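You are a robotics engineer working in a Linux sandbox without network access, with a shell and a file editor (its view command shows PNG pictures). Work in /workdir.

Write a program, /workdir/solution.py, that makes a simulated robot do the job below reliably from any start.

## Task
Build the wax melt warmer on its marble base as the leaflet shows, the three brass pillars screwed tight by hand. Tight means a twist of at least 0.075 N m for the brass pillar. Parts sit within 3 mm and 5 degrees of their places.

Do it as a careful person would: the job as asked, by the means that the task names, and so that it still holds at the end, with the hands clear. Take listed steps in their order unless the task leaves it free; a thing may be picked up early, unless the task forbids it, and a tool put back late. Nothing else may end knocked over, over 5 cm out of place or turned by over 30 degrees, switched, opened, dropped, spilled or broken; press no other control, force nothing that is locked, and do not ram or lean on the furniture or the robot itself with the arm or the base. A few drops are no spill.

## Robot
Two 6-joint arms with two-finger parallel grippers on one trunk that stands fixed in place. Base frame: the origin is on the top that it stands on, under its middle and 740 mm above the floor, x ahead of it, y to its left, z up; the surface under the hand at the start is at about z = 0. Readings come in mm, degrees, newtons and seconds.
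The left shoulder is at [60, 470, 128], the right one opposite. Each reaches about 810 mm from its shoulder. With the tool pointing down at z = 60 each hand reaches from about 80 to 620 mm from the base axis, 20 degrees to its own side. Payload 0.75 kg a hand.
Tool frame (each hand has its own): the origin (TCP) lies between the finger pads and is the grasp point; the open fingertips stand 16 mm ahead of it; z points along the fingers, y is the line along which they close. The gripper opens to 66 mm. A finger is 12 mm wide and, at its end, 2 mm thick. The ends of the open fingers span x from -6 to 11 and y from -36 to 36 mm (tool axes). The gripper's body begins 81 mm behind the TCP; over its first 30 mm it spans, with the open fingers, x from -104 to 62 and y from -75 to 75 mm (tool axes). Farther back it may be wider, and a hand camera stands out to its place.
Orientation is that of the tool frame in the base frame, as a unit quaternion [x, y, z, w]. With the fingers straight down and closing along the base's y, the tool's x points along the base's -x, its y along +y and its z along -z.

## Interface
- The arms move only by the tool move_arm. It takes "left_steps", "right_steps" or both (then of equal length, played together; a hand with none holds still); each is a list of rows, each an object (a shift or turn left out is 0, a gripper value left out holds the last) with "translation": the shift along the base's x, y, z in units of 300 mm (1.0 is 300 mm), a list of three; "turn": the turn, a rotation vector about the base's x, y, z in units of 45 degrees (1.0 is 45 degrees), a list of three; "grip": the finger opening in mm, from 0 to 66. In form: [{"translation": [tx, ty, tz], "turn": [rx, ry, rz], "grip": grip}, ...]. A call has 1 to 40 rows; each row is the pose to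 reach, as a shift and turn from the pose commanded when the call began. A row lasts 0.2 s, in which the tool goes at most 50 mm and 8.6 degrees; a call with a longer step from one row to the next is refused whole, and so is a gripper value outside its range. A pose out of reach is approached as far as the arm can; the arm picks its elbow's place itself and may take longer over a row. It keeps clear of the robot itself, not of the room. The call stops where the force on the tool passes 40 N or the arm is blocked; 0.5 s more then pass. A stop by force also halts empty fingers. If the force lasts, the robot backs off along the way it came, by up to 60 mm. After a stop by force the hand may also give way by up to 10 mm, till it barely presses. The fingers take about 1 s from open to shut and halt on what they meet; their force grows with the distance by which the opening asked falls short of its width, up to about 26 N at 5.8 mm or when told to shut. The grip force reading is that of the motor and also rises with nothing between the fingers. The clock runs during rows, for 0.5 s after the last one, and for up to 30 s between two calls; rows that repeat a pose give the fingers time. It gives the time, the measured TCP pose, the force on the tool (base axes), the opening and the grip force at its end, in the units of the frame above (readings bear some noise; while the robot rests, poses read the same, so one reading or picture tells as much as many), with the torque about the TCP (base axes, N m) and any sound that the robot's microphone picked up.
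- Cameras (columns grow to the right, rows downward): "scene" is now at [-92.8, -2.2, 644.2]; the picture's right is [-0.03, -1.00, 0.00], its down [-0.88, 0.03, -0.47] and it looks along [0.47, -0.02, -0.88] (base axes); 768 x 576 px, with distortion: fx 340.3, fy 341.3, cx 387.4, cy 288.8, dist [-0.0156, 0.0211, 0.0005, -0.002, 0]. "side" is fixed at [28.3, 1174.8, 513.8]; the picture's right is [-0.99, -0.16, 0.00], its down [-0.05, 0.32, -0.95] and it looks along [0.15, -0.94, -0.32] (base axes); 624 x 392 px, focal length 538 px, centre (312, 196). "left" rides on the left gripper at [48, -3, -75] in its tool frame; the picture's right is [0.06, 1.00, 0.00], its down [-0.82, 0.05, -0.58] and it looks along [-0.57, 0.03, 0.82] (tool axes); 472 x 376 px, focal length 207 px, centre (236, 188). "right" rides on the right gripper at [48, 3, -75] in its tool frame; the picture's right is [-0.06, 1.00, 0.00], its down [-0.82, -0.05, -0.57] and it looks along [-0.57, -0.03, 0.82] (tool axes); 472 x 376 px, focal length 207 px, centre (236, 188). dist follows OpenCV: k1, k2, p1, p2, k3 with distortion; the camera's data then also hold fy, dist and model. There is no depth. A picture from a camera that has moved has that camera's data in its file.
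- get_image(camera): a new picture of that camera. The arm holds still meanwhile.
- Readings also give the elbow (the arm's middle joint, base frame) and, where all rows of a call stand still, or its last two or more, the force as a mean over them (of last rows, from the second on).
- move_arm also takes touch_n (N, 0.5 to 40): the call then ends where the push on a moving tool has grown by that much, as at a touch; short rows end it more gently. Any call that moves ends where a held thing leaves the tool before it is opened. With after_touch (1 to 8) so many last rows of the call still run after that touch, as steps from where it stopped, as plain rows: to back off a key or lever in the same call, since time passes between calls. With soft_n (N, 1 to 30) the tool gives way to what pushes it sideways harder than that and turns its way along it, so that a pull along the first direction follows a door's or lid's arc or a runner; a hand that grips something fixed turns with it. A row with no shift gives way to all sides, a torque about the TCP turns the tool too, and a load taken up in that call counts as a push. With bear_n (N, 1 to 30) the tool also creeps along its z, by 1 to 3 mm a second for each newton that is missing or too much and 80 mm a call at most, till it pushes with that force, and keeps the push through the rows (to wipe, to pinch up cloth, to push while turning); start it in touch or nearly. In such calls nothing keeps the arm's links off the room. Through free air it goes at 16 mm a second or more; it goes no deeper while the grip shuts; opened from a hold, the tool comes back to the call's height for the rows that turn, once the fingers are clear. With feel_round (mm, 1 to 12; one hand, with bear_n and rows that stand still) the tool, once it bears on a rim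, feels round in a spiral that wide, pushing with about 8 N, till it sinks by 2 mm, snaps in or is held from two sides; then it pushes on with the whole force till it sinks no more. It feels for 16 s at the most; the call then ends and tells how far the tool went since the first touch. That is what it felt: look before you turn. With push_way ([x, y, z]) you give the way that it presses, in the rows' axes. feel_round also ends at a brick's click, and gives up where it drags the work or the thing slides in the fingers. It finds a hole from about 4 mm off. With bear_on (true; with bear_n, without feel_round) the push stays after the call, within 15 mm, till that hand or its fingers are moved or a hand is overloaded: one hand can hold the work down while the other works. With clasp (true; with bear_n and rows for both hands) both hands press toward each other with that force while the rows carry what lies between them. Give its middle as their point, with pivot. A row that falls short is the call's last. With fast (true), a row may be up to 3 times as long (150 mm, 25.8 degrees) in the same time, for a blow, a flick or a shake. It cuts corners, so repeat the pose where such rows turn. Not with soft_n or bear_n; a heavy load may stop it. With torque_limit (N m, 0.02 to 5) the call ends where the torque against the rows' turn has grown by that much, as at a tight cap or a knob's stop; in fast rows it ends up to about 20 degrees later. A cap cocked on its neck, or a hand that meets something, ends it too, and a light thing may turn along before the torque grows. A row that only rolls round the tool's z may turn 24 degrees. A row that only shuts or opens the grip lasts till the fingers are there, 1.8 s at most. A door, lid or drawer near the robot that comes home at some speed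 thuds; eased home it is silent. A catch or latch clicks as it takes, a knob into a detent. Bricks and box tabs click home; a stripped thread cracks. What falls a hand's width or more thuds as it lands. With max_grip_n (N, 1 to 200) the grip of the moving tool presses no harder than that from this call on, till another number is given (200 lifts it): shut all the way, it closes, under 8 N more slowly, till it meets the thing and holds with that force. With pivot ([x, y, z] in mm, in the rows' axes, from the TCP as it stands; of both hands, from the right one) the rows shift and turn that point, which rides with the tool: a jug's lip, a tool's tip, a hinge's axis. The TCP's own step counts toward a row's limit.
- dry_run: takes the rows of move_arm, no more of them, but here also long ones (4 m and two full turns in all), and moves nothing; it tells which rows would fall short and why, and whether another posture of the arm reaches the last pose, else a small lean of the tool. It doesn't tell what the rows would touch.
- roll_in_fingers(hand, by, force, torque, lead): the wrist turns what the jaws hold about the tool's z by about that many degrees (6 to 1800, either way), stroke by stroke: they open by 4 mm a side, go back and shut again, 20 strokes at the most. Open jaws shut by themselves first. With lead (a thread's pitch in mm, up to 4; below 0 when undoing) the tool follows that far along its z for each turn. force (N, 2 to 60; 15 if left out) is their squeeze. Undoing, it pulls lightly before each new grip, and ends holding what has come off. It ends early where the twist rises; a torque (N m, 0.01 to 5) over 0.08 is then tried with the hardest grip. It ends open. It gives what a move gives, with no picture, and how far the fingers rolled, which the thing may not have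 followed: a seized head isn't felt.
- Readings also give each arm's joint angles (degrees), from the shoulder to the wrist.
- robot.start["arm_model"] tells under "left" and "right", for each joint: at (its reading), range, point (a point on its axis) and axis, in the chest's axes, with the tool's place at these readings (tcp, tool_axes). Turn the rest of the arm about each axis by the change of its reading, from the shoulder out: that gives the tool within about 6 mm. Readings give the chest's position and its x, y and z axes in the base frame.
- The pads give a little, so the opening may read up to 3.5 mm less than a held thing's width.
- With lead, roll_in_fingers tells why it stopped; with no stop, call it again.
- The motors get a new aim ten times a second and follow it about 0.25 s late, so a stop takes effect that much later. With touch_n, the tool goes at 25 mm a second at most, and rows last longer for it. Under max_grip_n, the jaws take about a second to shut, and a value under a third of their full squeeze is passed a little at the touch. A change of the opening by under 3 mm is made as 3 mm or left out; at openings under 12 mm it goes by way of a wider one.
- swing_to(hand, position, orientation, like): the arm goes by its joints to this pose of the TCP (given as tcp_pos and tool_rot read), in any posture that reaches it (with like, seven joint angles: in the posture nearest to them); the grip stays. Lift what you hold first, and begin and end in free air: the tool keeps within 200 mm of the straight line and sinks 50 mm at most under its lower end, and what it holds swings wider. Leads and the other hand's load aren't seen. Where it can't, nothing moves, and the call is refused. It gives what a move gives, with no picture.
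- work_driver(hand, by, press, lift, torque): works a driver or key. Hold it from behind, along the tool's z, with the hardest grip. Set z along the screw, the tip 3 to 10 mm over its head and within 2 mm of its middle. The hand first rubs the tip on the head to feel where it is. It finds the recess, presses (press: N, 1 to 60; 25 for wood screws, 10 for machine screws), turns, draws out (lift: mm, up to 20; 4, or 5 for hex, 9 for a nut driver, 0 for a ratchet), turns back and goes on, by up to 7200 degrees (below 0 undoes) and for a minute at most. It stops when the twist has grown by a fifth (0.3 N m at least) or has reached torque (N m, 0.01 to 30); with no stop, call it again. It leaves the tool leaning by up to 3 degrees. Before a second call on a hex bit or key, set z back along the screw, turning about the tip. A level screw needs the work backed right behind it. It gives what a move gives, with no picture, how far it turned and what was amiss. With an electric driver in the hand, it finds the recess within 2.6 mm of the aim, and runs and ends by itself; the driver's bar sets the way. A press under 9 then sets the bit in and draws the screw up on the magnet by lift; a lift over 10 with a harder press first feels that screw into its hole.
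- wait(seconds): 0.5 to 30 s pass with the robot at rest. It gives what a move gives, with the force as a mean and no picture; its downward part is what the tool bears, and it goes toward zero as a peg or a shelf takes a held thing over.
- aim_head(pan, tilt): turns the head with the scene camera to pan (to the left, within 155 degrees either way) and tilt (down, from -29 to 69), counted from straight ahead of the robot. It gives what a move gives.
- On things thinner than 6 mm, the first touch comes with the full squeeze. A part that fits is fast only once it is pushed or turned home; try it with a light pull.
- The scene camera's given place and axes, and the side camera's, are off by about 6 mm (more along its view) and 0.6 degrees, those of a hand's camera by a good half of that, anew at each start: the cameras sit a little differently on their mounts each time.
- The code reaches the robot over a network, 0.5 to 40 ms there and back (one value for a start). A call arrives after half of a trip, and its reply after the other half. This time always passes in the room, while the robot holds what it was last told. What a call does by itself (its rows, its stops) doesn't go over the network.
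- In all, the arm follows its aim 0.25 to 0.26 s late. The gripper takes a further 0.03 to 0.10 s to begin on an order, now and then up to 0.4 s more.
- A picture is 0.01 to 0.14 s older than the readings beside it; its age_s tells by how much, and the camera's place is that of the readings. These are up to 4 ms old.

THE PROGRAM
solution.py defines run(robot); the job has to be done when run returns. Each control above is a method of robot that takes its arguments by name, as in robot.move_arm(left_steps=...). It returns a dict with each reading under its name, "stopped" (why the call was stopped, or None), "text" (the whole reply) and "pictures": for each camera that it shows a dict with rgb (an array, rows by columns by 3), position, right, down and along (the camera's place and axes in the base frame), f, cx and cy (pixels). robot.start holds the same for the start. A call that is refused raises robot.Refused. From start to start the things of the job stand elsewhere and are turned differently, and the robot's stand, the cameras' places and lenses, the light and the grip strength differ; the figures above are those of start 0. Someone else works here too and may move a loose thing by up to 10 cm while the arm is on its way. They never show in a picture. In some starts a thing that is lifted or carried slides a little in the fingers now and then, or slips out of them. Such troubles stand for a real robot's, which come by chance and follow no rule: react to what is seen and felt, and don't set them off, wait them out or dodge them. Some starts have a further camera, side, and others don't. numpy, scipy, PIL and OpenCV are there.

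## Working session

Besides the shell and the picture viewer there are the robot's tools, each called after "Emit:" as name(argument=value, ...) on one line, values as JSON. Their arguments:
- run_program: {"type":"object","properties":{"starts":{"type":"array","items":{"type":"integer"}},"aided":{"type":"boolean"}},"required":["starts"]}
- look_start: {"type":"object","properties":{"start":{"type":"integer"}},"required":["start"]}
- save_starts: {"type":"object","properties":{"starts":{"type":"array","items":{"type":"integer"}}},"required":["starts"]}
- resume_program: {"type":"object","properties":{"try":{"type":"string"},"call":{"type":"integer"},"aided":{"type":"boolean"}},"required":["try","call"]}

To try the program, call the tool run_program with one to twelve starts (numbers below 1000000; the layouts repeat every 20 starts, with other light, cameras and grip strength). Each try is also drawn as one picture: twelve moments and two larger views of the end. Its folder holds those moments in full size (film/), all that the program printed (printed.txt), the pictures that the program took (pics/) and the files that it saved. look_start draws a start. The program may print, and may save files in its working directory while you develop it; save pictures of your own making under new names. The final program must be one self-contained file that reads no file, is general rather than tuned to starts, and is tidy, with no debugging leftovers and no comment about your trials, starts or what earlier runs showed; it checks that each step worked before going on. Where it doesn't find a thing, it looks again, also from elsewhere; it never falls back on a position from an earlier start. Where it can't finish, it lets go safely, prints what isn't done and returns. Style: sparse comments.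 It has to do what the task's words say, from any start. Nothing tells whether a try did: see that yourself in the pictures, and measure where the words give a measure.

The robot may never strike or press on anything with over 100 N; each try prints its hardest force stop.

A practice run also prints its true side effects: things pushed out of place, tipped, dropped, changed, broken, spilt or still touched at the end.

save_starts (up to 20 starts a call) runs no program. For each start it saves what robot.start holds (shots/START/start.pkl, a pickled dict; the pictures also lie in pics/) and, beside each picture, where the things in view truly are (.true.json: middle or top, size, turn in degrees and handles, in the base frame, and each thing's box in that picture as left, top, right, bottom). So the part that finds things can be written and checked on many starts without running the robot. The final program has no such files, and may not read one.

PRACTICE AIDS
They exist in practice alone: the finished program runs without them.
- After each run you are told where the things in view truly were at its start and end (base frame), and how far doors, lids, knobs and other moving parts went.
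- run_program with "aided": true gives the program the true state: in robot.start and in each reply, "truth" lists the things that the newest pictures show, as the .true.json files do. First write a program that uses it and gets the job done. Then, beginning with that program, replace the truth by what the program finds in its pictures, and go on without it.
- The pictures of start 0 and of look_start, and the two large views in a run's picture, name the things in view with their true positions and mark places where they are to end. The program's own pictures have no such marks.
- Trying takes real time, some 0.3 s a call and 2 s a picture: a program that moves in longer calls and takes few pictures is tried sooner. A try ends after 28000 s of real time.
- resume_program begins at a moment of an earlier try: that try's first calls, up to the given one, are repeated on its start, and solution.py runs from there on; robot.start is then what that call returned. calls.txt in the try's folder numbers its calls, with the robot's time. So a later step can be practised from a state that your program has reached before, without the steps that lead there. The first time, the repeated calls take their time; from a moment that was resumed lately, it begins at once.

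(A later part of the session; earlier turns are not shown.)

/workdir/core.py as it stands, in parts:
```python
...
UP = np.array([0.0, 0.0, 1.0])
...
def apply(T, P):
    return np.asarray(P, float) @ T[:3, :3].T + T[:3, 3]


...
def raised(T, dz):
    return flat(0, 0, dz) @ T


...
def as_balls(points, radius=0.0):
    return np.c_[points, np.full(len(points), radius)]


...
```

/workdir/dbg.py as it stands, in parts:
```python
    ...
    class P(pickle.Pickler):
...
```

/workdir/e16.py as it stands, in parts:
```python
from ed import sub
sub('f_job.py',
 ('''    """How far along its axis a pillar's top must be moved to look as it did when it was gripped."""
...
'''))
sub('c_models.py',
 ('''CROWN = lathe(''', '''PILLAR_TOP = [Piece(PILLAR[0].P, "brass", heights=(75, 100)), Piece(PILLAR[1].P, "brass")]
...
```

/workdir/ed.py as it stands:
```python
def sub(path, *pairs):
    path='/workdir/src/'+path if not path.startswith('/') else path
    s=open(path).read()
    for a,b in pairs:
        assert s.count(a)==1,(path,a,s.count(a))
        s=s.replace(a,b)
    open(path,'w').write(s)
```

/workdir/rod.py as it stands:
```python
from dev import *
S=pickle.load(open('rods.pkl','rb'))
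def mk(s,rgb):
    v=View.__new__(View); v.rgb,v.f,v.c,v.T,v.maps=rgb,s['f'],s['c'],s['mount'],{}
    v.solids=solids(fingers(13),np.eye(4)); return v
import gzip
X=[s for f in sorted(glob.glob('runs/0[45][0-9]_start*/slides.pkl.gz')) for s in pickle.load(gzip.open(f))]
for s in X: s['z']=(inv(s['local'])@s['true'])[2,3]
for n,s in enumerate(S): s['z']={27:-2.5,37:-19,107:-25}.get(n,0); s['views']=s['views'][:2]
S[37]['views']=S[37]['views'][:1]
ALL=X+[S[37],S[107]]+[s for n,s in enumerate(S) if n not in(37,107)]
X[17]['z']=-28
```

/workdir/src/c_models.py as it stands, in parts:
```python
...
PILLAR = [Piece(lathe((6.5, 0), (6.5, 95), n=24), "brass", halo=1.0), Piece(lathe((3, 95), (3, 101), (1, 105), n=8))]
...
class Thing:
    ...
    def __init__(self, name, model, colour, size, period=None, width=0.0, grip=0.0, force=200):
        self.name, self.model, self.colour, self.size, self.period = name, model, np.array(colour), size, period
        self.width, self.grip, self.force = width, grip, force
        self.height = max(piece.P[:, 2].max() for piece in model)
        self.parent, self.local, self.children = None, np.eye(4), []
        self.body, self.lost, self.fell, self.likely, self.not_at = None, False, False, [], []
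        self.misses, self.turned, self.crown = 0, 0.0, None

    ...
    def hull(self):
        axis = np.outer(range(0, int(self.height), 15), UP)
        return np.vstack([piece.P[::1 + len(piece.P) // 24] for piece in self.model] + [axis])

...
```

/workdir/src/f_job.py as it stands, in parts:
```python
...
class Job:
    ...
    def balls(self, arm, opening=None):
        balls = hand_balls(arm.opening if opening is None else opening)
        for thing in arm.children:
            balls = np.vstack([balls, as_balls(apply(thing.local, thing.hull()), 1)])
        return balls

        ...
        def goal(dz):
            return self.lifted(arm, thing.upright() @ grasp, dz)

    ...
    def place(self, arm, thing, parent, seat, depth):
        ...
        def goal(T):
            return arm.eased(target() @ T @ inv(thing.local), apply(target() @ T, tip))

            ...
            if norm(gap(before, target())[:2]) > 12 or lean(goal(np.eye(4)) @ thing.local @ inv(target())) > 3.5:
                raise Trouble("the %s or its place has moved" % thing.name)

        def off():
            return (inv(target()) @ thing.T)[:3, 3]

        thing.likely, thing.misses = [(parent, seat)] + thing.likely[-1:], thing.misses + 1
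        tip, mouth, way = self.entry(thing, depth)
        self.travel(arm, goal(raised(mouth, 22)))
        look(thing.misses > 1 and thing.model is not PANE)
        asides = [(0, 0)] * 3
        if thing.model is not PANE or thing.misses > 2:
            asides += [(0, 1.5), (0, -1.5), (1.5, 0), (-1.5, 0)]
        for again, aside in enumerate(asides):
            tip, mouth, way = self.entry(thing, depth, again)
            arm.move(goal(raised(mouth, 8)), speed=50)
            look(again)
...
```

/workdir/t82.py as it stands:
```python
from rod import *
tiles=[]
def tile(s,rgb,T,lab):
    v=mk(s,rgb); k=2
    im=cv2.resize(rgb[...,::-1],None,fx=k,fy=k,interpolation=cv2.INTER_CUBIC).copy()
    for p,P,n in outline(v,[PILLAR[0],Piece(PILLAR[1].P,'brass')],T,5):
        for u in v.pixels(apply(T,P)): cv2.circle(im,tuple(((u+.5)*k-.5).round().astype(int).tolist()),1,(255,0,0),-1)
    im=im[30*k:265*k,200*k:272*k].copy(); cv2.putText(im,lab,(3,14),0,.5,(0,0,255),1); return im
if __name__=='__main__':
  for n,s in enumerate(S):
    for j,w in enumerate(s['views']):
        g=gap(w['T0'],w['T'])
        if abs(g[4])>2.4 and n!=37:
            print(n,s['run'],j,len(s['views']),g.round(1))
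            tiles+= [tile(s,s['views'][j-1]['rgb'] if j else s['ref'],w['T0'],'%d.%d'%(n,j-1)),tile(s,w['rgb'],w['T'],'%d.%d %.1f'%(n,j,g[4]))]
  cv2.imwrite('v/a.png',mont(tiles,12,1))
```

View /workdir/v/a.png

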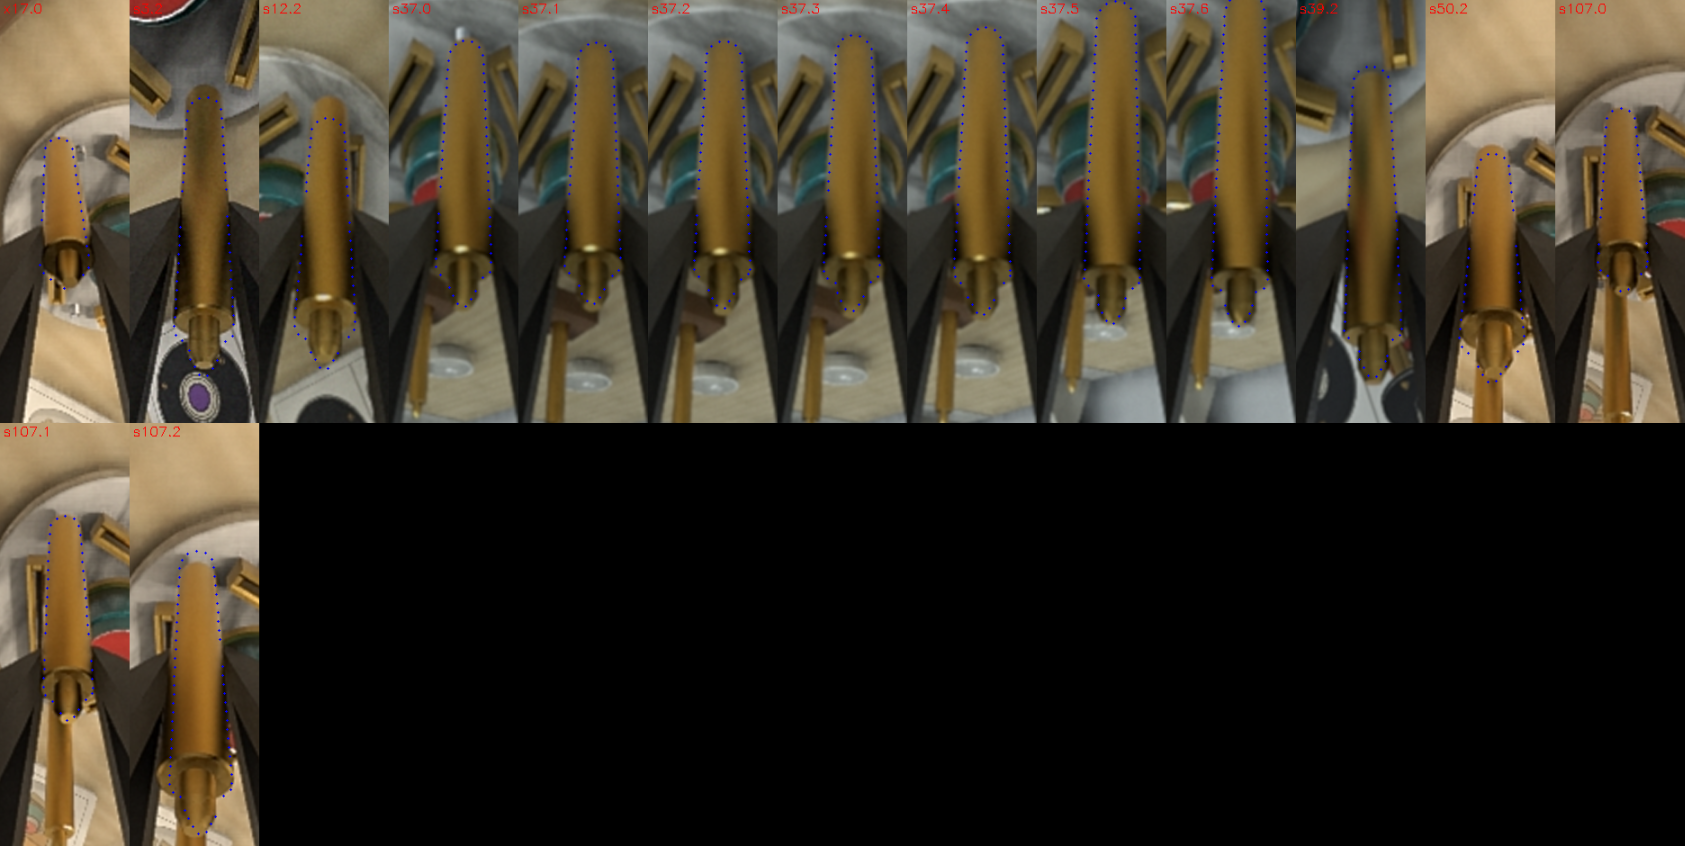

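```bash
cd /workdir && python3 - <<'E'
import pickle
S=pickle.load(open('rods.pkl','rb'))
for n in (3,12,50,26,39,107,37):
    print(n,S[n]['run'],len(S[n]['views']),[ {k:v for k,v in w.items() if k not in('rgb','T','T0')} for w in S[n]['views']])
E
sed -i 's/T,j>2)/T,j>1 and j<len(s["views"])-1)/' t86.py; OMP_NUM_THREADS=1 python3 t86.py
```

```text
3 037_start56 5 [{'i': 52, 'tool': array([[-6.44592327e-01,  7.45977173e-01,  1.67388142e-01,
         4.39435130e+02],
       [ 7.20862283e-01,  6.65964426e-01, -1.91960811e-01,
         6.90716998e+01],
       [-2.54672931e-01, -3.07266740e-03, -9.67022366e-01,
         1.19830388e+02],
       [ 0.00000000e+00,  0.00000000e+00,  0.00000000e+00,
         1.00000000e+00]]), 'solids': [(array([[ 17.09,  28.14, -31.04],
       [  7.7 ,   7.11,  15.85],
       [ -1.62,   6.38,  13.88],
       [-22.1 ,  12.11, -42.42],
       [ 19.  ,  51.45, -50.  ],
       [ 19.  ,  51.45, -66.  ],
       [-30.  ,  14.45, -66.  ],
       [-30.  ,  51.45, -66.  ]]), array([[ 1.00000000e+00, -6.35221993e-18,  8.50924450e-17,
         0.00000000e+00],
       [-6.35221993e-18,  1.00000000e+00, -7.87830556e-18,
         0.00000000e+00],
       [ 8.50924450e-17, -7.87830556e-18,  1.00000000e+00,
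         0.00000000e+00],
       [ 0.00000000e+00,  0.00000000e+00,  0.00000000e+00,
         1.00000000e+00]])), (array([[ 17.09, -28.14, -31.04],
       [  7.7 ,  -7.11,  15.85],
       [ -1.62,  -6.38,  13.88],
       [-22.1 , -12.11, -42.42],
       [ 19.  , -51.45, -50.  ],
       [ 19.  , -51.45, -66.  ],
       [-30.  , -14.45, -66.  ],
       [-30.  , -51.45, -66.  ]]), array([[ 1.00000000e+00, -6.35221993e-18,  8.50924450e-17,
         0.00000000e+00],
       [-6.35221993e-18,  1.00000000e+00, -7.87830556e-18,
         0.00000000e+00],
       [ 8.50924450e-17, -7.87830556e-18,  1.00000000e+00,
         0.00000000e+00],
       [ 0.00000000e+00,  0.00000000e+00,  0.00000000e+00,
         1.00000000e+00]]))]}, {'i': 55, 'tool': array([[-6.41929176e-01,  7.45444481e-01,  1.79553501e-01,
         4.38936468e+02],
       [ 7.18327292e-01,  6.66566840e-01, -1.99234908e-01,
         6.78402898e+01],
       [-2.68202972e-01,  1.08347975e-03, -9.63361818e-01,
         1.09041963e+02],
       [ 0.00000000e+00,  0.00000000e+00,  0.00000000e+00,
         1.00000000e+00]]), 'solids': [(array([[ 17.09,  28.14, -31.04],
       [  7.7 ,   7.11,  15.85],
       [ -1.62,   6.38,  13.88],
       [-22.1 ,  12.11, -42.42],
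       [ 19.  ,  51.45, -50.  ],
       [ 19.  ,  51.45, -66.  ],
       [-30.  ,  14.45, -66.  ],
       [-30.  ,  51.45, -66.  ]]), array([[ 1.00000000e+00,  1.73636852e-17,  5.67899333e-17,
         0.00000000e+00],
       [ 1.73636852e-17,  1.00000000e+00, -5.35009908e-18,
         0.00000000e+00],
       [ 5.67899333e-17, -5.35009908e-18,  1.00000000e+00,
         0.00000000e+00],
       [ 0.00000000e+00,  0.00000000e+00,  0.00000000e+00,
         1.00000000e+00]])), (array([[ 17.09, -28.14, -31.04],
       [  7.7 ,  -7.11,  15.85],
       [ -1.62,  -6.38,  13.88],
       [-22.1 , -12.11, -42.42],
       [ 19.  , -51.45, -50.  ],
       [ 19.  , -51.45, -66.  ],
       [-30.  , -14.45, -66.  ],
       [-30.  , -51.45, -66.  ]]), array([[ 1.00000000e+00,  1.73636852e-17,  5.67899333e-17,
         0.00000000e+00],
       [ 1.73636852e-17,  1.00000000e+00, -5.35009908e-18,
         0.00000000e+00],
       [ 5.67899333e-17, -5.35009908e-18,  1.00000000e+00,
         0.00000000e+00],
       [ 0.00000000e+00,  0.00000000e+00,  0.00000000e+00,
         1.00000000e+00]]))]}, {'i': 58, 'tool': array([[-6.38609441e-01,  7.47517040e-01,  1.82746427e-01,
         4.38244856e+02],
       [ 7.18864703e-01,  6.64242467e-01, -2.04976789e-01,
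         6.79184720e+01],
       [-2.74611580e-01,  4.69843682e-04, -9.61555126e-01,
         1.07014307e+02],
       [ 0.00000000e+00,  0.00000000e+00,  0.00000000e+00,
         1.00000000e+00]]), 'solids': [(array([[ 17.09,  28.14, -31.04],
       [  7.7 ,   7.11,  15.85],
       [ -1.62,   6.38,  13.88],
       [-22.1 ,  12.11, -42.42],
       [ 19.  ,  51.45, -50.  ],
       [ 19.  ,  51.45, -66.  ],
       [-30.  ,  14.45, -66.  ],
       [-30.  ,  51.45, -66.  ]]), array([[ 1.00000000e+00,  1.52279992e-16,  3.84873827e-17,
         0.00000000e+00],
       [ 1.52279992e-16,  1.00000000e+00, -3.62833771e-17,
         0.00000000e+00],
       [ 3.84873827e-17, -3.62833771e-17,  1.00000000e+00,
         0.00000000e+00],
       [ 0.00000000e+00,  0.00000000e+00,  0.00000000e+00,
         1.00000000e+00]])), (array([[ 17.09, -28.14, -31.04],
       [  7.7 ,  -7.11,  15.85],
       [ -1.62,  -6.38,  13.88],
       [-22.1 , -12.11, -42.42],
       [ 19.  , -51.45, -50.  ],
       [ 19.  , -51.45, -66.  ],
       [-30.  , -14.45, -66.  ],
       [-30.  , -51.45, -66.  ]]), array([[ 1.00000000e+00,  1.52279992e-16,  3.84873827e-17,
         0.00000000e+00],
       [ 1.52279992e-16,  1.00000000e+00, -3.62833771e-17,
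         0.00000000e+00],
       [ 3.84873827e-17, -3.62833771e-17,  1.00000000e+00,
         0.00000000e+00],
       [ 0.00000000e+00,  0.00000000e+00,  0.00000000e+00,
         1.00000000e+00]]))]}, {'i': 61, 'tool': array([[-6.18014585e-01,  7.52632710e-01,  2.27160686e-01,
         4.37999501e+02],
       [ 7.08678551e-01,  6.58426330e-01, -2.53474812e-01,
         6.72703911e+01],
       [-3.40342011e-01,  4.33277522e-03, -9.40291733e-01,
         1.12392110e+02],
       [ 0.00000000e+00,  0.00000000e+00,  0.00000000e+00,
         1.00000000e+00]]), 'solids': [(array([[ 17.09,  28.14, -31.04],
       [  7.7 ,   7.11,  15.85],
       [ -1.62,   6.38,  13.88],
       [-22.1 ,  12.11, -42.42],
       [ 19.  ,  51.45, -50.  ],
       [ 19.  ,  51.45, -66.  ],
       [-30.  ,  14.45, -66.  ],
       [-30.  ,  51.45, -66.  ]]), array([[ 1.00000000e+00, -1.55213437e-16,  3.42687316e-17,
         0.00000000e+00],
       [-1.55213437e-16,  1.00000000e+00,  4.74301095e-17,
         0.00000000e+00],
       [ 3.42687316e-17,  4.74301095e-17,  1.00000000e+00,
         0.00000000e+00],
       [ 0.00000000e+00,  0.00000000e+00,  0.00000000e+00,
         1.00000000e+00]])), (array([[ 17.09, -28.14, -31.04],
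       [  7.7 ,  -7.11,  15.85],
       [ -1.62,  -6.38,  13.88],
       [-22.1 , -12.11, -42.42],
       [ 19.  , -51.45, -50.  ],
       [ 19.  , -51.45, -66.  ],
       [-30.  , -14.45, -66.  ],
       [-30.  , -51.45, -66.  ]]), array([[ 1.00000000e+00, -1.55213437e-16,  3.42687316e-17,
         0.00000000e+00],
       [-1.55213437e-16,  1.00000000e+00,  4.74301095e-17,
         0.00000000e+00],
       [ 3.42687316e-17,  4.74301095e-17,  1.00000000e+00,
         0.00000000e+00],
       [ 0.00000000e+00,  0.00000000e+00,  0.00000000e+00,
         1.00000000e+00]]))]}, {'i': 64, 'tool': array([[-6.10399260e-01,  7.49255499e-01,  2.56960970e-01,
         4.36735791e+02],
       [ 6.94949980e-01,  6.62237792e-01, -2.80152871e-01,
         6.74999754e+01],
       [-3.80075345e-01,  7.56991590e-03, -9.24924553e-01,
         9.55650085e+01],
       [ 0.00000000e+00,  0.00000000e+00,  0.00000000e+00,
         1.00000000e+00]]), 'solids': [(array([[ 17.09,  28.14, -31.04],
       [  7.7 ,   7.11,  15.85],
       [ -1.62,   6.38,  13.88],
       [-22.1 ,  12.11, -42.42],
       [ 19.  ,  51.45, -50.  ],
       [ 19.  ,  51.45, -66.  ],
       [-30.  ,  14.45, -66.  ],
       [-30.  ,  51.45, -66.  ]]), array([[ 1.00000000e+00, -1.94756256e-17, -1.98429505e-17,
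         0.00000000e+00],
       [-1.94756256e-17,  1.00000000e+00, -3.05263123e-17,
         0.00000000e+00],
       [-1.98429505e-17, -3.05263123e-17,  1.00000000e+00,
         0.00000000e+00],
       [ 0.00000000e+00,  0.00000000e+00,  0.00000000e+00,
         1.00000000e+00]])), (array([[ 17.09, -28.14, -31.04],
       [  7.7 ,  -7.11,  15.85],
       [ -1.62,  -6.38,  13.88],
       [-22.1 , -12.11, -42.42],
       [ 19.  , -51.45, -50.  ],
       [ 19.  , -51.45, -66.  ],
       [-30.  , -14.45, -66.  ],
       [-30.  , -51.45, -66.  ]]), array([[ 1.00000000e+00, -1.94756256e-17, -1.98429505e-17,
         0.00000000e+00],
       [-1.94756256e-17,  1.00000000e+00, -3.05263123e-17,
         0.00000000e+00],
       [-1.98429505e-17, -3.05263123e-17,  1.00000000e+00,
         0.00000000e+00],
       [ 0.00000000e+00,  0.00000000e+00,  0.00000000e+00,
         1.00000000e+00]]))]}]
12 037_start59 4 [{'i': 52, 'tool': array([[-6.97025162e-01,  7.10703434e-01,  9.51659231e-02,
         3.24851362e+02],
       [ 7.05579327e-01,  7.03451373e-01, -8.55218091e-02,
         1.36494475e+02],
       [-1.27725243e-01,  7.53625517e-03, -9.91780957e-01,
         1.24462191e+02],
       [ 0.00000000e+00,  0.00000000e+00,  0.00000000e+00,
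         1.00000000e+00]]), 'solids': [(array([[ 17.09,  28.24, -31.04],
       [  7.7 ,   7.21,  15.85],
       [ -1.62,   6.48,  13.88],
       [-22.1 ,  12.21, -42.42],
       [ 19.  ,  51.55, -50.  ],
       [ 19.  ,  51.55, -66.  ],
       [-30.  ,  14.55, -66.  ],
       [-30.  ,  51.55, -66.  ]]), array([[ 1.00000000e+00,  2.60730690e-17, -5.05930639e-17,
         0.00000000e+00],
       [ 2.60730690e-17,  1.00000000e+00, -3.00780862e-18,
         0.00000000e+00],
       [-5.05930639e-17, -3.00780862e-18,  1.00000000e+00,
         0.00000000e+00],
       [ 0.00000000e+00,  0.00000000e+00,  0.00000000e+00,
         1.00000000e+00]])), (array([[ 17.09, -28.24, -31.04],
       [  7.7 ,  -7.21,  15.85],
       [ -1.62,  -6.48,  13.88],
       [-22.1 , -12.21, -42.42],
       [ 19.  , -51.55, -50.  ],
       [ 19.  , -51.55, -66.  ],
       [-30.  , -14.55, -66.  ],
       [-30.  , -51.55, -66.  ]]), array([[ 1.00000000e+00,  2.60730690e-17, -5.05930639e-17,
         0.00000000e+00],
       [ 2.60730690e-17,  1.00000000e+00, -3.00780862e-18,
         0.00000000e+00],
       [-5.05930639e-17, -3.00780862e-18,  1.00000000e+00,
         0.00000000e+00],
       [ 0.00000000e+00,  0.00000000e+00,  0.00000000e+00,
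         1.00000000e+00]]))]}, {'i': 55, 'tool': array([[-6.92205438e-01,  7.13863713e-01,  1.06067100e-01,
         3.26758245e+02],
       [ 7.05234262e-01,  7.00282319e-01, -1.10676597e-01,
         1.37004803e+02],
       [-1.53284921e-01, -1.80878935e-03, -9.88180379e-01,
         1.13039534e+02],
       [ 0.00000000e+00,  0.00000000e+00,  0.00000000e+00,
         1.00000000e+00]]), 'solids': [(array([[ 17.09,  28.24, -31.04],
       [  7.7 ,   7.21,  15.85],
       [ -1.62,   6.48,  13.88],
       [-22.1 ,  12.21, -42.42],
       [ 19.  ,  51.55, -50.  ],
       [ 19.  ,  51.55, -66.  ],
       [-30.  ,  14.55, -66.  ],
       [-30.  ,  51.55, -66.  ]]), array([[ 1.00000000e+00,  1.21762732e-16,  6.41201308e-17,
         0.00000000e+00],
       [ 1.21762732e-16,  1.00000000e+00, -9.37691298e-18,
         0.00000000e+00],
       [ 6.41201308e-17, -9.37691298e-18,  1.00000000e+00,
         0.00000000e+00],
       [ 0.00000000e+00,  0.00000000e+00,  0.00000000e+00,
         1.00000000e+00]])), (array([[ 17.09, -28.24, -31.04],
       [  7.7 ,  -7.21,  15.85],
       [ -1.62,  -6.48,  13.88],
       [-22.1 , -12.21, -42.42],
       [ 19.  , -51.55, -50.  ],
       [ 19.  , -51.55, -66.  ],
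       [-30.  , -14.55, -66.  ],
       [-30.  , -51.55, -66.  ]]), array([[ 1.00000000e+00,  1.21762732e-16,  6.41201308e-17,
         0.00000000e+00],
       [ 1.21762732e-16,  1.00000000e+00, -9.37691298e-18,
         0.00000000e+00],
       [ 6.41201308e-17, -9.37691298e-18,  1.00000000e+00,
         0.00000000e+00],
       [ 0.00000000e+00,  0.00000000e+00,  0.00000000e+00,
         1.00000000e+00]]))]}, {'i': 58, 'tool': array([[-6.78275935e-01,  7.25602986e-01,  1.15939910e-01,
         3.25404894e+02],
       [ 7.15210217e-01,  6.88113581e-01, -1.22368481e-01,
         1.36352354e+02],
       [-1.68570762e-01, -7.81880614e-05, -9.85689552e-01,
         1.13419822e+02],
       [ 0.00000000e+00,  0.00000000e+00,  0.00000000e+00,
         1.00000000e+00]]), 'solids': [(array([[ 17.09,  28.24, -31.04],
       [  7.7 ,   7.21,  15.85],
       [ -1.62,   6.48,  13.88],
       [-22.1 ,  12.21, -42.42],
       [ 19.  ,  51.55, -50.  ],
       [ 19.  ,  51.55, -66.  ],
       [-30.  ,  14.55, -66.  ],
       [-30.  ,  51.55, -66.  ]]), array([[ 1.00000000e+00, -3.24612385e-17, -2.21105800e-17,
         0.00000000e+00],
       [-3.24612385e-17,  1.00000000e+00,  2.55964313e-17,
         0.00000000e+00],
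       [-2.21105800e-17,  2.55964313e-17,  1.00000000e+00,
         0.00000000e+00],
       [ 0.00000000e+00,  0.00000000e+00,  0.00000000e+00,
         1.00000000e+00]])), (array([[ 17.09, -28.24, -31.04],
       [  7.7 ,  -7.21,  15.85],
       [ -1.62,  -6.48,  13.88],
       [-22.1 , -12.21, -42.42],
       [ 19.  , -51.55, -50.  ],
       [ 19.  , -51.55, -66.  ],
       [-30.  , -14.55, -66.  ],
       [-30.  , -51.55, -66.  ]]), array([[ 1.00000000e+00, -3.24612385e-17, -2.21105800e-17,
         0.00000000e+00],
       [-3.24612385e-17,  1.00000000e+00,  2.55964313e-17,
         0.00000000e+00],
       [-2.21105800e-17,  2.55964313e-17,  1.00000000e+00,
         0.00000000e+00],
       [ 0.00000000e+00,  0.00000000e+00,  0.00000000e+00,
         1.00000000e+00]]))]}, {'i': 61, 'tool': array([[-6.67897743e-01,  7.21966092e-01,  1.80769374e-01,
         3.24289870e+02],
       [ 6.95452260e-01,  6.91918079e-01, -1.93895656e-01,
         1.38583823e+02],
       [-2.65063687e-01, -3.78600130e-03, -9.64223474e-01,
         9.55455552e+01],
       [ 0.00000000e+00,  0.00000000e+00,  0.00000000e+00,
         1.00000000e+00]]), 'solids': [(array([[ 17.09,  28.24, -31.04],
       [  7.7 ,   7.21,  15.85],
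       [ -1.62,   6.48,  13.88],
       [-22.1 ,  12.21, -42.42],
       [ 19.  ,  51.55, -50.  ],
       [ 19.  ,  51.55, -66.  ],
       [-30.  ,  14.55, -66.  ],
       [-30.  ,  51.55, -66.  ]]), array([[ 1.00000000e+00, -2.51114810e-17, -4.99138871e-17,
         0.00000000e+00],
       [-2.51114810e-17,  1.00000000e+00, -4.94456019e-17,
         0.00000000e+00],
       [-4.99138871e-17, -4.94456019e-17,  1.00000000e+00,
         0.00000000e+00],
       [ 0.00000000e+00,  0.00000000e+00,  0.00000000e+00,
         1.00000000e+00]])), (array([[ 17.09, -28.24, -31.04],
       [  7.7 ,  -7.21,  15.85],
       [ -1.62,  -6.48,  13.88],
       [-22.1 , -12.21, -42.42],
       [ 19.  , -51.55, -50.  ],
       [ 19.  , -51.55, -66.  ],
       [-30.  , -14.55, -66.  ],
       [-30.  , -51.55, -66.  ]]), array([[ 1.00000000e+00, -2.51114810e-17, -4.99138871e-17,
         0.00000000e+00],
       [-2.51114810e-17,  1.00000000e+00, -4.94456019e-17,
         0.00000000e+00],
       [-4.99138871e-17, -4.94456019e-17,  1.00000000e+00,
         0.00000000e+00],
       [ 0.00000000e+00,  0.00000000e+00,  0.00000000e+00,
         1.00000000e+00]]))]}]
50 038_start9 4 [{'i': 107, 'tool': array([[-6.43912383e-01, -7.65096531e-01, -2.03481448e-03,
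         3.57371466e+02],
       [-7.65097061e-01,  6.43914618e-01, -6.72806499e-04,
        -8.48665304e+00],
       [ 1.82500871e-03,  1.12360214e-03, -9.99997703e-01,
         1.22157560e+02],
       [ 0.00000000e+00,  0.00000000e+00,  0.00000000e+00,
         1.00000000e+00]]), 'solids': [(array([[ 17.09,  28.14, -31.04],
       [  7.7 ,   7.11,  15.85],
       [ -1.62,   6.38,  13.88],
       [-22.1 ,  12.11, -42.42],
       [ 19.  ,  51.45, -50.  ],
       [ 19.  ,  51.45, -66.  ],
       [-30.  ,  14.45, -66.  ],
       [-30.  ,  51.45, -66.  ]]), array([[ 1.00000000e+00, -6.24648143e-18,  1.45109936e-18,
< truncated lines 333-866 >
...1e-01,
         2.80880750e+02],
       [ 7.92897959e-01,  5.29816021e-01, -3.01011314e-01,
         1.20889558e+02],
       [-3.52872245e-01, -3.49943861e-03, -9.35664968e-01,
         1.13630213e+02],
       [ 0.00000000e+00,  0.00000000e+00,  0.00000000e+00,
         1.00000000e+00]]), 'solids': [(array([[ 17.09,  28.29, -31.04],
       [  7.7 ,   7.26,  15.85],
       [ -1.62,   6.53,  13.88],
       [-22.1 ,  12.26, -42.42],
       [ 19.  ,  51.6 , -50.  ],
       [ 19.  ,  51.6 , -66.  ],
       [-30.  ,  14.6 , -66.  ],
       [-30.  ,  51.6 , -66.  ]]), array([[ 1.00000000e+00,  3.54502369e-17, -8.63376257e-18,
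         0.00000000e+00],
       [ 3.54502369e-17,  1.00000000e+00, -2.04646593e-17,
         0.00000000e+00],
       [-8.63376257e-18, -2.04646593e-17,  1.00000000e+00,
         0.00000000e+00],
       [ 0.00000000e+00,  0.00000000e+00,  0.00000000e+00,
         1.00000000e+00]])), (array([[ 17.09, -28.29, -31.04],
       [  7.7 ,  -7.26,  15.85],
       [ -1.62,  -6.53,  13.88],
       [-22.1 , -12.26, -42.42],
       [ 19.  , -51.6 , -50.  ],
       [ 19.  , -51.6 , -66.  ],
       [-30.  , -14.6 , -66.  ],
       [-30.  , -51.6 , -66.  ]]), array([[ 1.00000000e+00,  3.54502369e-17, -8.63376257e-18,
         0.00000000e+00],
       [ 3.54502369e-17,  1.00000000e+00, -2.04646593e-17,
         0.00000000e+00],
       [-8.63376257e-18, -2.04646593e-17,  1.00000000e+00,
         0.00000000e+00],
       [ 0.00000000e+00,  0.00000000e+00,  0.00000000e+00,
         1.00000000e+00]]))]}, {'i': 94, 'tool': array([[-4.89398464e-01,  8.47730608e-01,  2.04553072e-01,
         2.79586098e+02],
       [ 7.80113524e-01,  5.30419633e-01, -3.31779899e-01,
         1.23379570e+02],
       [-3.89758941e-01, -2.79795512e-03, -9.20912666e-01,
         1.11062968e+02],
       [ 0.00000000e+00,  0.00000000e+00,  0.00000000e+00,
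         1.00000000e+00]]), 'solids': [(array([[ 17.09,  28.29, -31.04],
       [  7.7 ,   7.26,  15.85],
       [ -1.62,   6.53,  13.88],
       [-22.1 ,  12.26, -42.42],
       [ 19.  ,  51.6 , -50.  ],
       [ 19.  ,  51.6 , -66.  ],
       [-30.  ,  14.6 , -66.  ],
       [-30.  ,  51.6 , -66.  ]]), array([[ 1.00000000e+00,  1.67963909e-17, -1.13104795e-16,
         0.00000000e+00],
       [ 1.67963909e-17,  1.00000000e+00, -6.76352981e-18,
         0.00000000e+00],
       [-1.13104795e-16, -6.76352981e-18,  1.00000000e+00,
         0.00000000e+00],
       [ 0.00000000e+00,  0.00000000e+00,  0.00000000e+00,
         1.00000000e+00]])), (array([[ 17.09, -28.29, -31.04],
       [  7.7 ,  -7.26,  15.85],
       [ -1.62,  -6.53,  13.88],
       [-22.1 , -12.26, -42.42],
       [ 19.  , -51.6 , -50.  ],
       [ 19.  , -51.6 , -66.  ],
       [-30.  , -14.6 , -66.  ],
       [-30.  , -51.6 , -66.  ]]), array([[ 1.00000000e+00,  1.67963909e-17, -1.13104795e-16,
         0.00000000e+00],
       [ 1.67963909e-17,  1.00000000e+00, -6.76352981e-18,
         0.00000000e+00],
       [-1.13104795e-16, -6.76352981e-18,  1.00000000e+00,
         0.00000000e+00],
       [ 0.00000000e+00,  0.00000000e+00,  0.00000000e+00,
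         1.00000000e+00]]))]}, {'i': 97, 'tool': array([[-4.79605069e-01,  8.50977273e-01,  2.14048263e-01,
         2.79266975e+02],
       [ 7.78617518e-01,  5.25198830e-01, -3.43396199e-01,
         1.22086315e+02],
       [-4.04640258e-01,  1.96716962e-03, -9.14473833e-01,
         1.13440258e+02],
       [ 0.00000000e+00,  0.00000000e+00,  0.00000000e+00,
         1.00000000e+00]]), 'solids': [(array([[ 17.09,  28.29, -31.04],
       [  7.7 ,   7.26,  15.85],
       [ -1.62,   6.53,  13.88],
       [-22.1 ,  12.26, -42.42],
       [ 19.  ,  51.6 , -50.  ],
       [ 19.  ,  51.6 , -66.  ],
       [-30.  ,  14.6 , -66.  ],
       [-30.  ,  51.6 , -66.  ]]), array([[ 1.00000000e+00,  4.14071893e-17,  4.03715169e-18,
         0.00000000e+00],
       [ 4.14071893e-17,  1.00000000e+00, -2.23327733e-17,
         0.00000000e+00],
       [ 4.03715169e-18, -2.23327733e-17,  1.00000000e+00,
         0.00000000e+00],
       [ 0.00000000e+00,  0.00000000e+00,  0.00000000e+00,
         1.00000000e+00]])), (array([[ 17.09, -28.29, -31.04],
       [  7.7 ,  -7.26,  15.85],
       [ -1.62,  -6.53,  13.88],
       [-22.1 , -12.26, -42.42],
       [ 19.  , -51.6 , -50.  ],
       [ 19.  , -51.6 , -66.  ],
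       [-30.  , -14.6 , -66.  ],
       [-30.  , -51.6 , -66.  ]]), array([[ 1.00000000e+00,  4.14071893e-17,  4.03715169e-18,
         0.00000000e+00],
       [ 4.14071893e-17,  1.00000000e+00, -2.23327733e-17,
         0.00000000e+00],
       [ 4.03715169e-18, -2.23327733e-17,  1.00000000e+00,
         0.00000000e+00],
       [ 0.00000000e+00,  0.00000000e+00,  0.00000000e+00,
         1.00000000e+00]]))]}, {'i': 100, 'tool': array([[-4.56359060e-01,  8.46914530e-01,  2.72895928e-01,
         2.77876455e+02],
       [ 7.27485357e-01,  5.31728662e-01, -4.33623898e-01,
         1.24947563e+02],
       [-5.12348967e-01,  6.39597463e-04, -8.58777112e-01,
         1.12506888e+02],
       [ 0.00000000e+00,  0.00000000e+00,  0.00000000e+00,
         1.00000000e+00]]), 'solids': [(array([[ 17.09,  28.29, -31.04],
       [  7.7 ,   7.26,  15.85],
       [ -1.62,   6.53,  13.88],
       [-22.1 ,  12.26, -42.42],
       [ 19.  ,  51.6 , -50.  ],
       [ 19.  ,  51.6 , -66.  ],
       [-30.  ,  14.6 , -66.  ],
       [-30.  ,  51.6 , -66.  ]]), array([[ 1.00000000e+00, -9.74804449e-20, -3.95075910e-17,
         0.00000000e+00],
       [-9.74804449e-20,  1.00000000e+00, -7.30498165e-18,
         0.00000000e+00],
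       [-3.95075910e-17, -7.30498165e-18,  1.00000000e+00,
         0.00000000e+00],
       [ 0.00000000e+00,  0.00000000e+00,  0.00000000e+00,
         1.00000000e+00]])), (array([[ 17.09, -28.29, -31.04],
       [  7.7 ,  -7.26,  15.85],
       [ -1.62,  -6.53,  13.88],
       [-22.1 , -12.26, -42.42],
       [ 19.  , -51.6 , -50.  ],
       [ 19.  , -51.6 , -66.  ],
       [-30.  , -14.6 , -66.  ],
       [-30.  , -51.6 , -66.  ]]), array([[ 1.00000000e+00, -9.74804449e-20, -3.95075910e-17,
         0.00000000e+00],
       [-9.74804449e-20,  1.00000000e+00, -7.30498165e-18,
         0.00000000e+00],
       [-3.95075910e-17, -7.30498165e-18,  1.00000000e+00,
         0.00000000e+00],
       [ 0.00000000e+00,  0.00000000e+00,  0.00000000e+00,
         1.00000000e+00]]))]}, {'i': 103, 'tool': array([[-4.56633571e-01,  8.44335466e-01,  2.80327313e-01,
         2.79686510e+02],
       [ 7.25004899e-01,  5.35785490e-01, -4.32783786e-01,
         1.23222975e+02],
       [-5.15610006e-01,  5.61506925e-03, -8.56804991e-01,
         1.13655473e+02],
       [ 0.00000000e+00,  0.00000000e+00,  0.00000000e+00,
         1.00000000e+00]]), 'solids': [(array([[ 17.09,  28.29, -31.04],
       [  7.7 ,   7.26,  15.85],
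       [ -1.62,   6.53,  13.88],
       [-22.1 ,  12.26, -42.42],
       [ 19.  ,  51.6 , -50.  ],
       [ 19.  ,  51.6 , -66.  ],
       [-30.  ,  14.6 , -66.  ],
       [-30.  ,  51.6 , -66.  ]]), array([[ 1.00000000e+00,  3.92626983e-17, -1.24474251e-17,
         0.00000000e+00],
       [ 3.92626983e-17,  1.00000000e+00, -1.42270458e-17,
         0.00000000e+00],
       [-1.24474251e-17, -1.42270458e-17,  1.00000000e+00,
         0.00000000e+00],
       [ 0.00000000e+00,  0.00000000e+00,  0.00000000e+00,
         1.00000000e+00]])), (array([[ 17.09, -28.29, -31.04],
       [  7.7 ,  -7.26,  15.85],
       [ -1.62,  -6.53,  13.88],
       [-22.1 , -12.26, -42.42],
       [ 19.  , -51.6 , -50.  ],
       [ 19.  , -51.6 , -66.  ],
       [-30.  , -14.6 , -66.  ],
       [-30.  , -51.6 , -66.  ]]), array([[ 1.00000000e+00,  3.92626983e-17, -1.24474251e-17,
         0.00000000e+00],
       [ 3.92626983e-17,  1.00000000e+00, -1.42270458e-17,
         0.00000000e+00],
       [-1.24474251e-17, -1.42270458e-17,  1.00000000e+00,
         0.00000000e+00],
       [ 0.00000000e+00,  0.00000000e+00,  0.00000000e+00,
         1.00000000e+00]]))]}, {'i': 106, 'tool': array([[-4.29485010e-01,  8.48496590e-01,  3.09186292e-01,
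         2.78520303e+02],
       [ 6.98354829e-01,  5.29125852e-01, -4.82002454e-01,
         1.24735186e+02],
       [-5.72575899e-01,  8.90891104e-03, -8.19803313e-01,
         1.13040945e+02],
       [ 0.00000000e+00,  0.00000000e+00,  0.00000000e+00,
         1.00000000e+00]]), 'solids': [(array([[ 17.09,  28.29, -31.04],
       [  7.7 ,   7.26,  15.85],
       [ -1.62,   6.53,  13.88],
       [-22.1 ,  12.26, -42.42],
       [ 19.  ,  51.6 , -50.  ],
       [ 19.  ,  51.6 , -66.  ],
       [-30.  ,  14.6 , -66.  ],
       [-30.  ,  51.6 , -66.  ]]), array([[ 1.00000000e+00,  5.49751646e-17, -4.64649355e-17,
         0.00000000e+00],
       [ 5.49751646e-17,  1.00000000e+00, -7.43197685e-17,
         0.00000000e+00],
       [-4.64649355e-17, -7.43197685e-17,  1.00000000e+00,
         0.00000000e+00],
       [ 0.00000000e+00,  0.00000000e+00,  0.00000000e+00,
         1.00000000e+00]])), (array([[ 17.09, -28.29, -31.04],
       [  7.7 ,  -7.26,  15.85],
       [ -1.62,  -6.53,  13.88],
       [-22.1 , -12.26, -42.42],
       [ 19.  , -51.6 , -50.  ],
       [ 19.  , -51.6 , -66.  ],
       [-30.  , -14.6 , -66.  ],
       [-30.  , -51.6 , -66.  ]]), array([[ 1.00000000e+00,  5.49751646e-17, -4.64649355e-17,
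         0.00000000e+00],
       [ 5.49751646e-17,  1.00000000e+00, -7.43197685e-17,
         0.00000000e+00],
       [-4.64649355e-17, -7.43197685e-17,  1.00000000e+00,
         0.00000000e+00],
       [ 0.00000000e+00,  0.00000000e+00,  0.00000000e+00,
         1.00000000e+00]]))]}, {'i': 109, 'tool': array([[-4.18023966e-01,  8.48898050e-01,  3.23462616e-01,
         2.78989696e+02],
       [ 6.84756299e-01,  5.28427124e-01, -5.01870088e-01,
         1.25200893e+02],
       [-5.96962959e-01,  1.16993388e-02, -8.02183489e-01,
         1.42300251e+02],
       [ 0.00000000e+00,  0.00000000e+00,  0.00000000e+00,
         1.00000000e+00]]), 'solids': [(array([[ 17.09,  28.29, -31.04],
       [  7.7 ,   7.26,  15.85],
       [ -1.62,   6.53,  13.88],
       [-22.1 ,  12.26, -42.42],
       [ 19.  ,  51.6 , -50.  ],
       [ 19.  ,  51.6 , -66.  ],
       [-30.  ,  14.6 , -66.  ],
       [-30.  ,  51.6 , -66.  ]]), array([[ 1.00000000e+00, -5.63812541e-17, -3.38911153e-17,
         0.00000000e+00],
       [-5.63812541e-17,  1.00000000e+00,  3.47946707e-17,
         0.00000000e+00],
       [-3.38911153e-17,  3.47946707e-17,  1.00000000e+00,
         0.00000000e+00],
       [ 0.00000000e+00,  0.00000000e+00,  0.00000000e+00,
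         1.00000000e+00]])), (array([[ 17.09, -28.29, -31.04],
       [  7.7 ,  -7.26,  15.85],
       [ -1.62,  -6.53,  13.88],
       [-22.1 , -12.26, -42.42],
       [ 19.  , -51.6 , -50.  ],
       [ 19.  , -51.6 , -66.  ],
       [-30.  , -14.6 , -66.  ],
       [-30.  , -51.6 , -66.  ]]), array([[ 1.00000000e+00, -5.63812541e-17, -3.38911153e-17,
         0.00000000e+00],
       [-5.63812541e-17,  1.00000000e+00,  3.47946707e-17,
         0.00000000e+00],
       [-3.38911153e-17,  3.47946707e-17,  1.00000000e+00,
         0.00000000e+00],
       [ 0.00000000e+00,  0.00000000e+00,  0.00000000e+00,
         1.00000000e+00]]))]}, {'i': 112, 'tool': array([[-4.18856484e-01,  8.50490688e-01,  3.18158507e-01,
         2.78720822e+02],
       [ 6.85426253e-01,  5.25941461e-01, -5.03563731e-01,
         1.24646652e+02],
       [-5.95609014e-01,  7.15325966e-03, -8.03242636e-01,
         1.27346871e+02],
       [ 0.00000000e+00,  0.00000000e+00,  0.00000000e+00,
         1.00000000e+00]]), 'solids': [(array([[ 17.09,  28.29, -31.04],
       [  7.7 ,   7.26,  15.85],
       [ -1.62,   6.53,  13.88],
       [-22.1 ,  12.26, -42.42],
       [ 19.  ,  51.6 , -50.  ],
       [ 19.  ,  51.6 , -66.  ],
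       [-30.  ,  14.6 , -66.  ],
       [-30.  ,  51.6 , -66.  ]]), array([[ 1.00000000e+00, -1.37299393e-17, -1.09017833e-16,
         0.00000000e+00],
       [-1.37299393e-17,  1.00000000e+00, -3.61100677e-17,
         0.00000000e+00],
       [-1.09017833e-16, -3.61100677e-17,  1.00000000e+00,
         0.00000000e+00],
       [ 0.00000000e+00,  0.00000000e+00,  0.00000000e+00,
         1.00000000e+00]])), (array([[ 17.09, -28.29, -31.04],
       [  7.7 ,  -7.26,  15.85],
       [ -1.62,  -6.53,  13.88],
       [-22.1 , -12.26, -42.42],
       [ 19.  , -51.6 , -50.  ],
       [ 19.  , -51.6 , -66.  ],
       [-30.  , -14.6 , -66.  ],
       [-30.  , -51.6 , -66.  ]]), array([[ 1.00000000e+00, -1.37299393e-17, -1.09017833e-16,
         0.00000000e+00],
       [-1.37299393e-17,  1.00000000e+00, -3.61100677e-17,
         0.00000000e+00],
       [-1.09017833e-16, -3.61100677e-17,  1.00000000e+00,
         0.00000000e+00],
       [ 0.00000000e+00,  0.00000000e+00,  0.00000000e+00,
         1.00000000e+00]]))]}, {'i': 115, 'tool': array([[-4.13524267e-01,  8.50476312e-01,  3.25096484e-01,
         2.77250643e+02],
       [ 6.80545905e-01,  5.25912972e-01, -5.10169400e-01,
         1.24915092e+02],
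       [-6.04859447e-01,  1.02756538e-02, -7.96265948e-01,
         1.09848079e+02],
       [ 0.00000000e+00,  0.00000000e+00,  0.00000000e+00,
         1.00000000e+00]]), 'solids': [(array([[ 17.09,  28.29, -31.04],
       [  7.7 ,   7.26,  15.85],
       [ -1.62,   6.53,  13.88],
       [-22.1 ,  12.26, -42.42],
       [ 19.  ,  51.6 , -50.  ],
       [ 19.  ,  51.6 , -66.  ],
       [-30.  ,  14.6 , -66.  ],
       [-30.  ,  51.6 , -66.  ]]), array([[ 1.00000000e+00, -5.41398220e-17, -2.18438438e-16,
         0.00000000e+00],
       [-5.41398220e-17,  1.00000000e+00,  4.22364296e-17,
         0.00000000e+00],
       [-2.18438438e-16,  4.22364296e-17,  1.00000000e+00,
         0.00000000e+00],
       [ 0.00000000e+00,  0.00000000e+00,  0.00000000e+00,
         1.00000000e+00]])), (array([[ 17.09, -28.29, -31.04],
       [  7.7 ,  -7.26,  15.85],
       [ -1.62,  -6.53,  13.88],
       [-22.1 , -12.26, -42.42],
       [ 19.  , -51.6 , -50.  ],
       [ 19.  , -51.6 , -66.  ],
       [-30.  , -14.6 , -66.  ],
       [-30.  , -51.6 , -66.  ]]), array([[ 1.00000000e+00, -5.41398220e-17, -2.18438438e-16,
         0.00000000e+00],
       [-5.41398220e-17,  1.00000000e+00,  4.22364296e-17,
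         0.00000000e+00],
       [-2.18438438e-16,  4.22364296e-17,  1.00000000e+00,
         0.00000000e+00],
       [ 0.00000000e+00,  0.00000000e+00,  0.00000000e+00,
         1.00000000e+00]]))]}]
x 36 median abs [0.67 0.32 0.65 0.22 0.41 0.02] 95% [3.28 1.68 1.28 0.84 2.06 0.15]
s 352 median abs [0.02 0.01 0.12 0.01 0.02 0.  ] 95% [0.28 0.07 0.52 0.11 0.2  0.02]
x 17 0 [ 3.3 -2.9 -1.1  1.3  2.  -0. ]
s 37 0 [ 6.   0.2 14.3 -0.1  0.2  0. ]
s 37 1 [ 6.1  0.1 14.8 -0.   0.3  0. ]
s 37 2 [ 4.3  0.  14.5  0.  -1.2 -0. ]
s 37 3 [ 4.7  0.1 13.8 -0.1 -0.9  0. ]
s 37 4 [-0.3  0.2 16.2 -0.1 -5.8  0. ]
s 37 5 [ 6.8 -0.  11.   0.   0.1 -0. ]
s 37 6 [ 5.2  0.1 11.6 -0.  -1.6  0. ]
s 39 2 [ 1.4 -0.1  3.5  0.  -0.2 -0. ]
s 107 0 [ 5.9  0.  24.8  0.4  1.6 -0.1]
s 107 1 [12.2  0.1 22.4  0.7  5.7 -0.1]
s 107 2 [ 5.7  0.3 -5.7  0.8  5.7 -0.1]
```

```bash
cd /workdir && python3 - <<'E'
from ed import sub
sub('f_job.py',("""            balls = np.vstack([balls, as_balls(apply(thing.local, thing.hull()), 1)])
""","""            points = np.vstack([thing.hull(), UP * -thing.slide])
            balls = np.vstack([balls, as_balls(apply(thing.local, points), 1)])
"""),("goal(raised(mouth, 22))","goal(raised(mouth, 22 + thing.slide))"))
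sub('c_models.py',("""        self.height = max(piece.P[:, 2].max() for piece in model)
""","""        self.height = max(piece.P[:, 2].max() for piece in model)
        self.slide = 14 if model is PILLAR else 0  # extra room under it, should it slide down in the fingers
"""))
E
ls shots | head -30; python3 - <<'E'
import json,glob,cv2,numpy as np
ims=[cv2.resize(cv2.imread(glob.glob('/workdir/shots/%d/pics/*scene.png'%s)[0]),None,fx=.62,fy=.62) for s in (0,3,7,12,15,18)]
cv2.imwrite('/workdir/v/a.png',np.vstack([np.hstack(ims[:3]),np.hstack(ims[3:])]))
for s in range(20):
    j=json.load(open(glob.glob('/workdir/shots/%d/pics/*scene.true.json'%s)[0]))
    j=j if isinstance(j,list) else j.get('things',j)
    print(s,[(t['name'][:12],[round(v) for v in t.get('middle',t.get('top'))],round(t.get('turn',0))) for t in j if 'leaf' in t['name'] or 'sheet' in t['name'] or 'card' in t['name']])
E
```

```text
0
1
10
11
12
13
14
15
16
17
18
19
2
3
4
5
6
7
8
9Traceback (most recent call last):
  File "<stdin>", line 7, in <module>
TypeError: 'NoneType' object is not iterable
```

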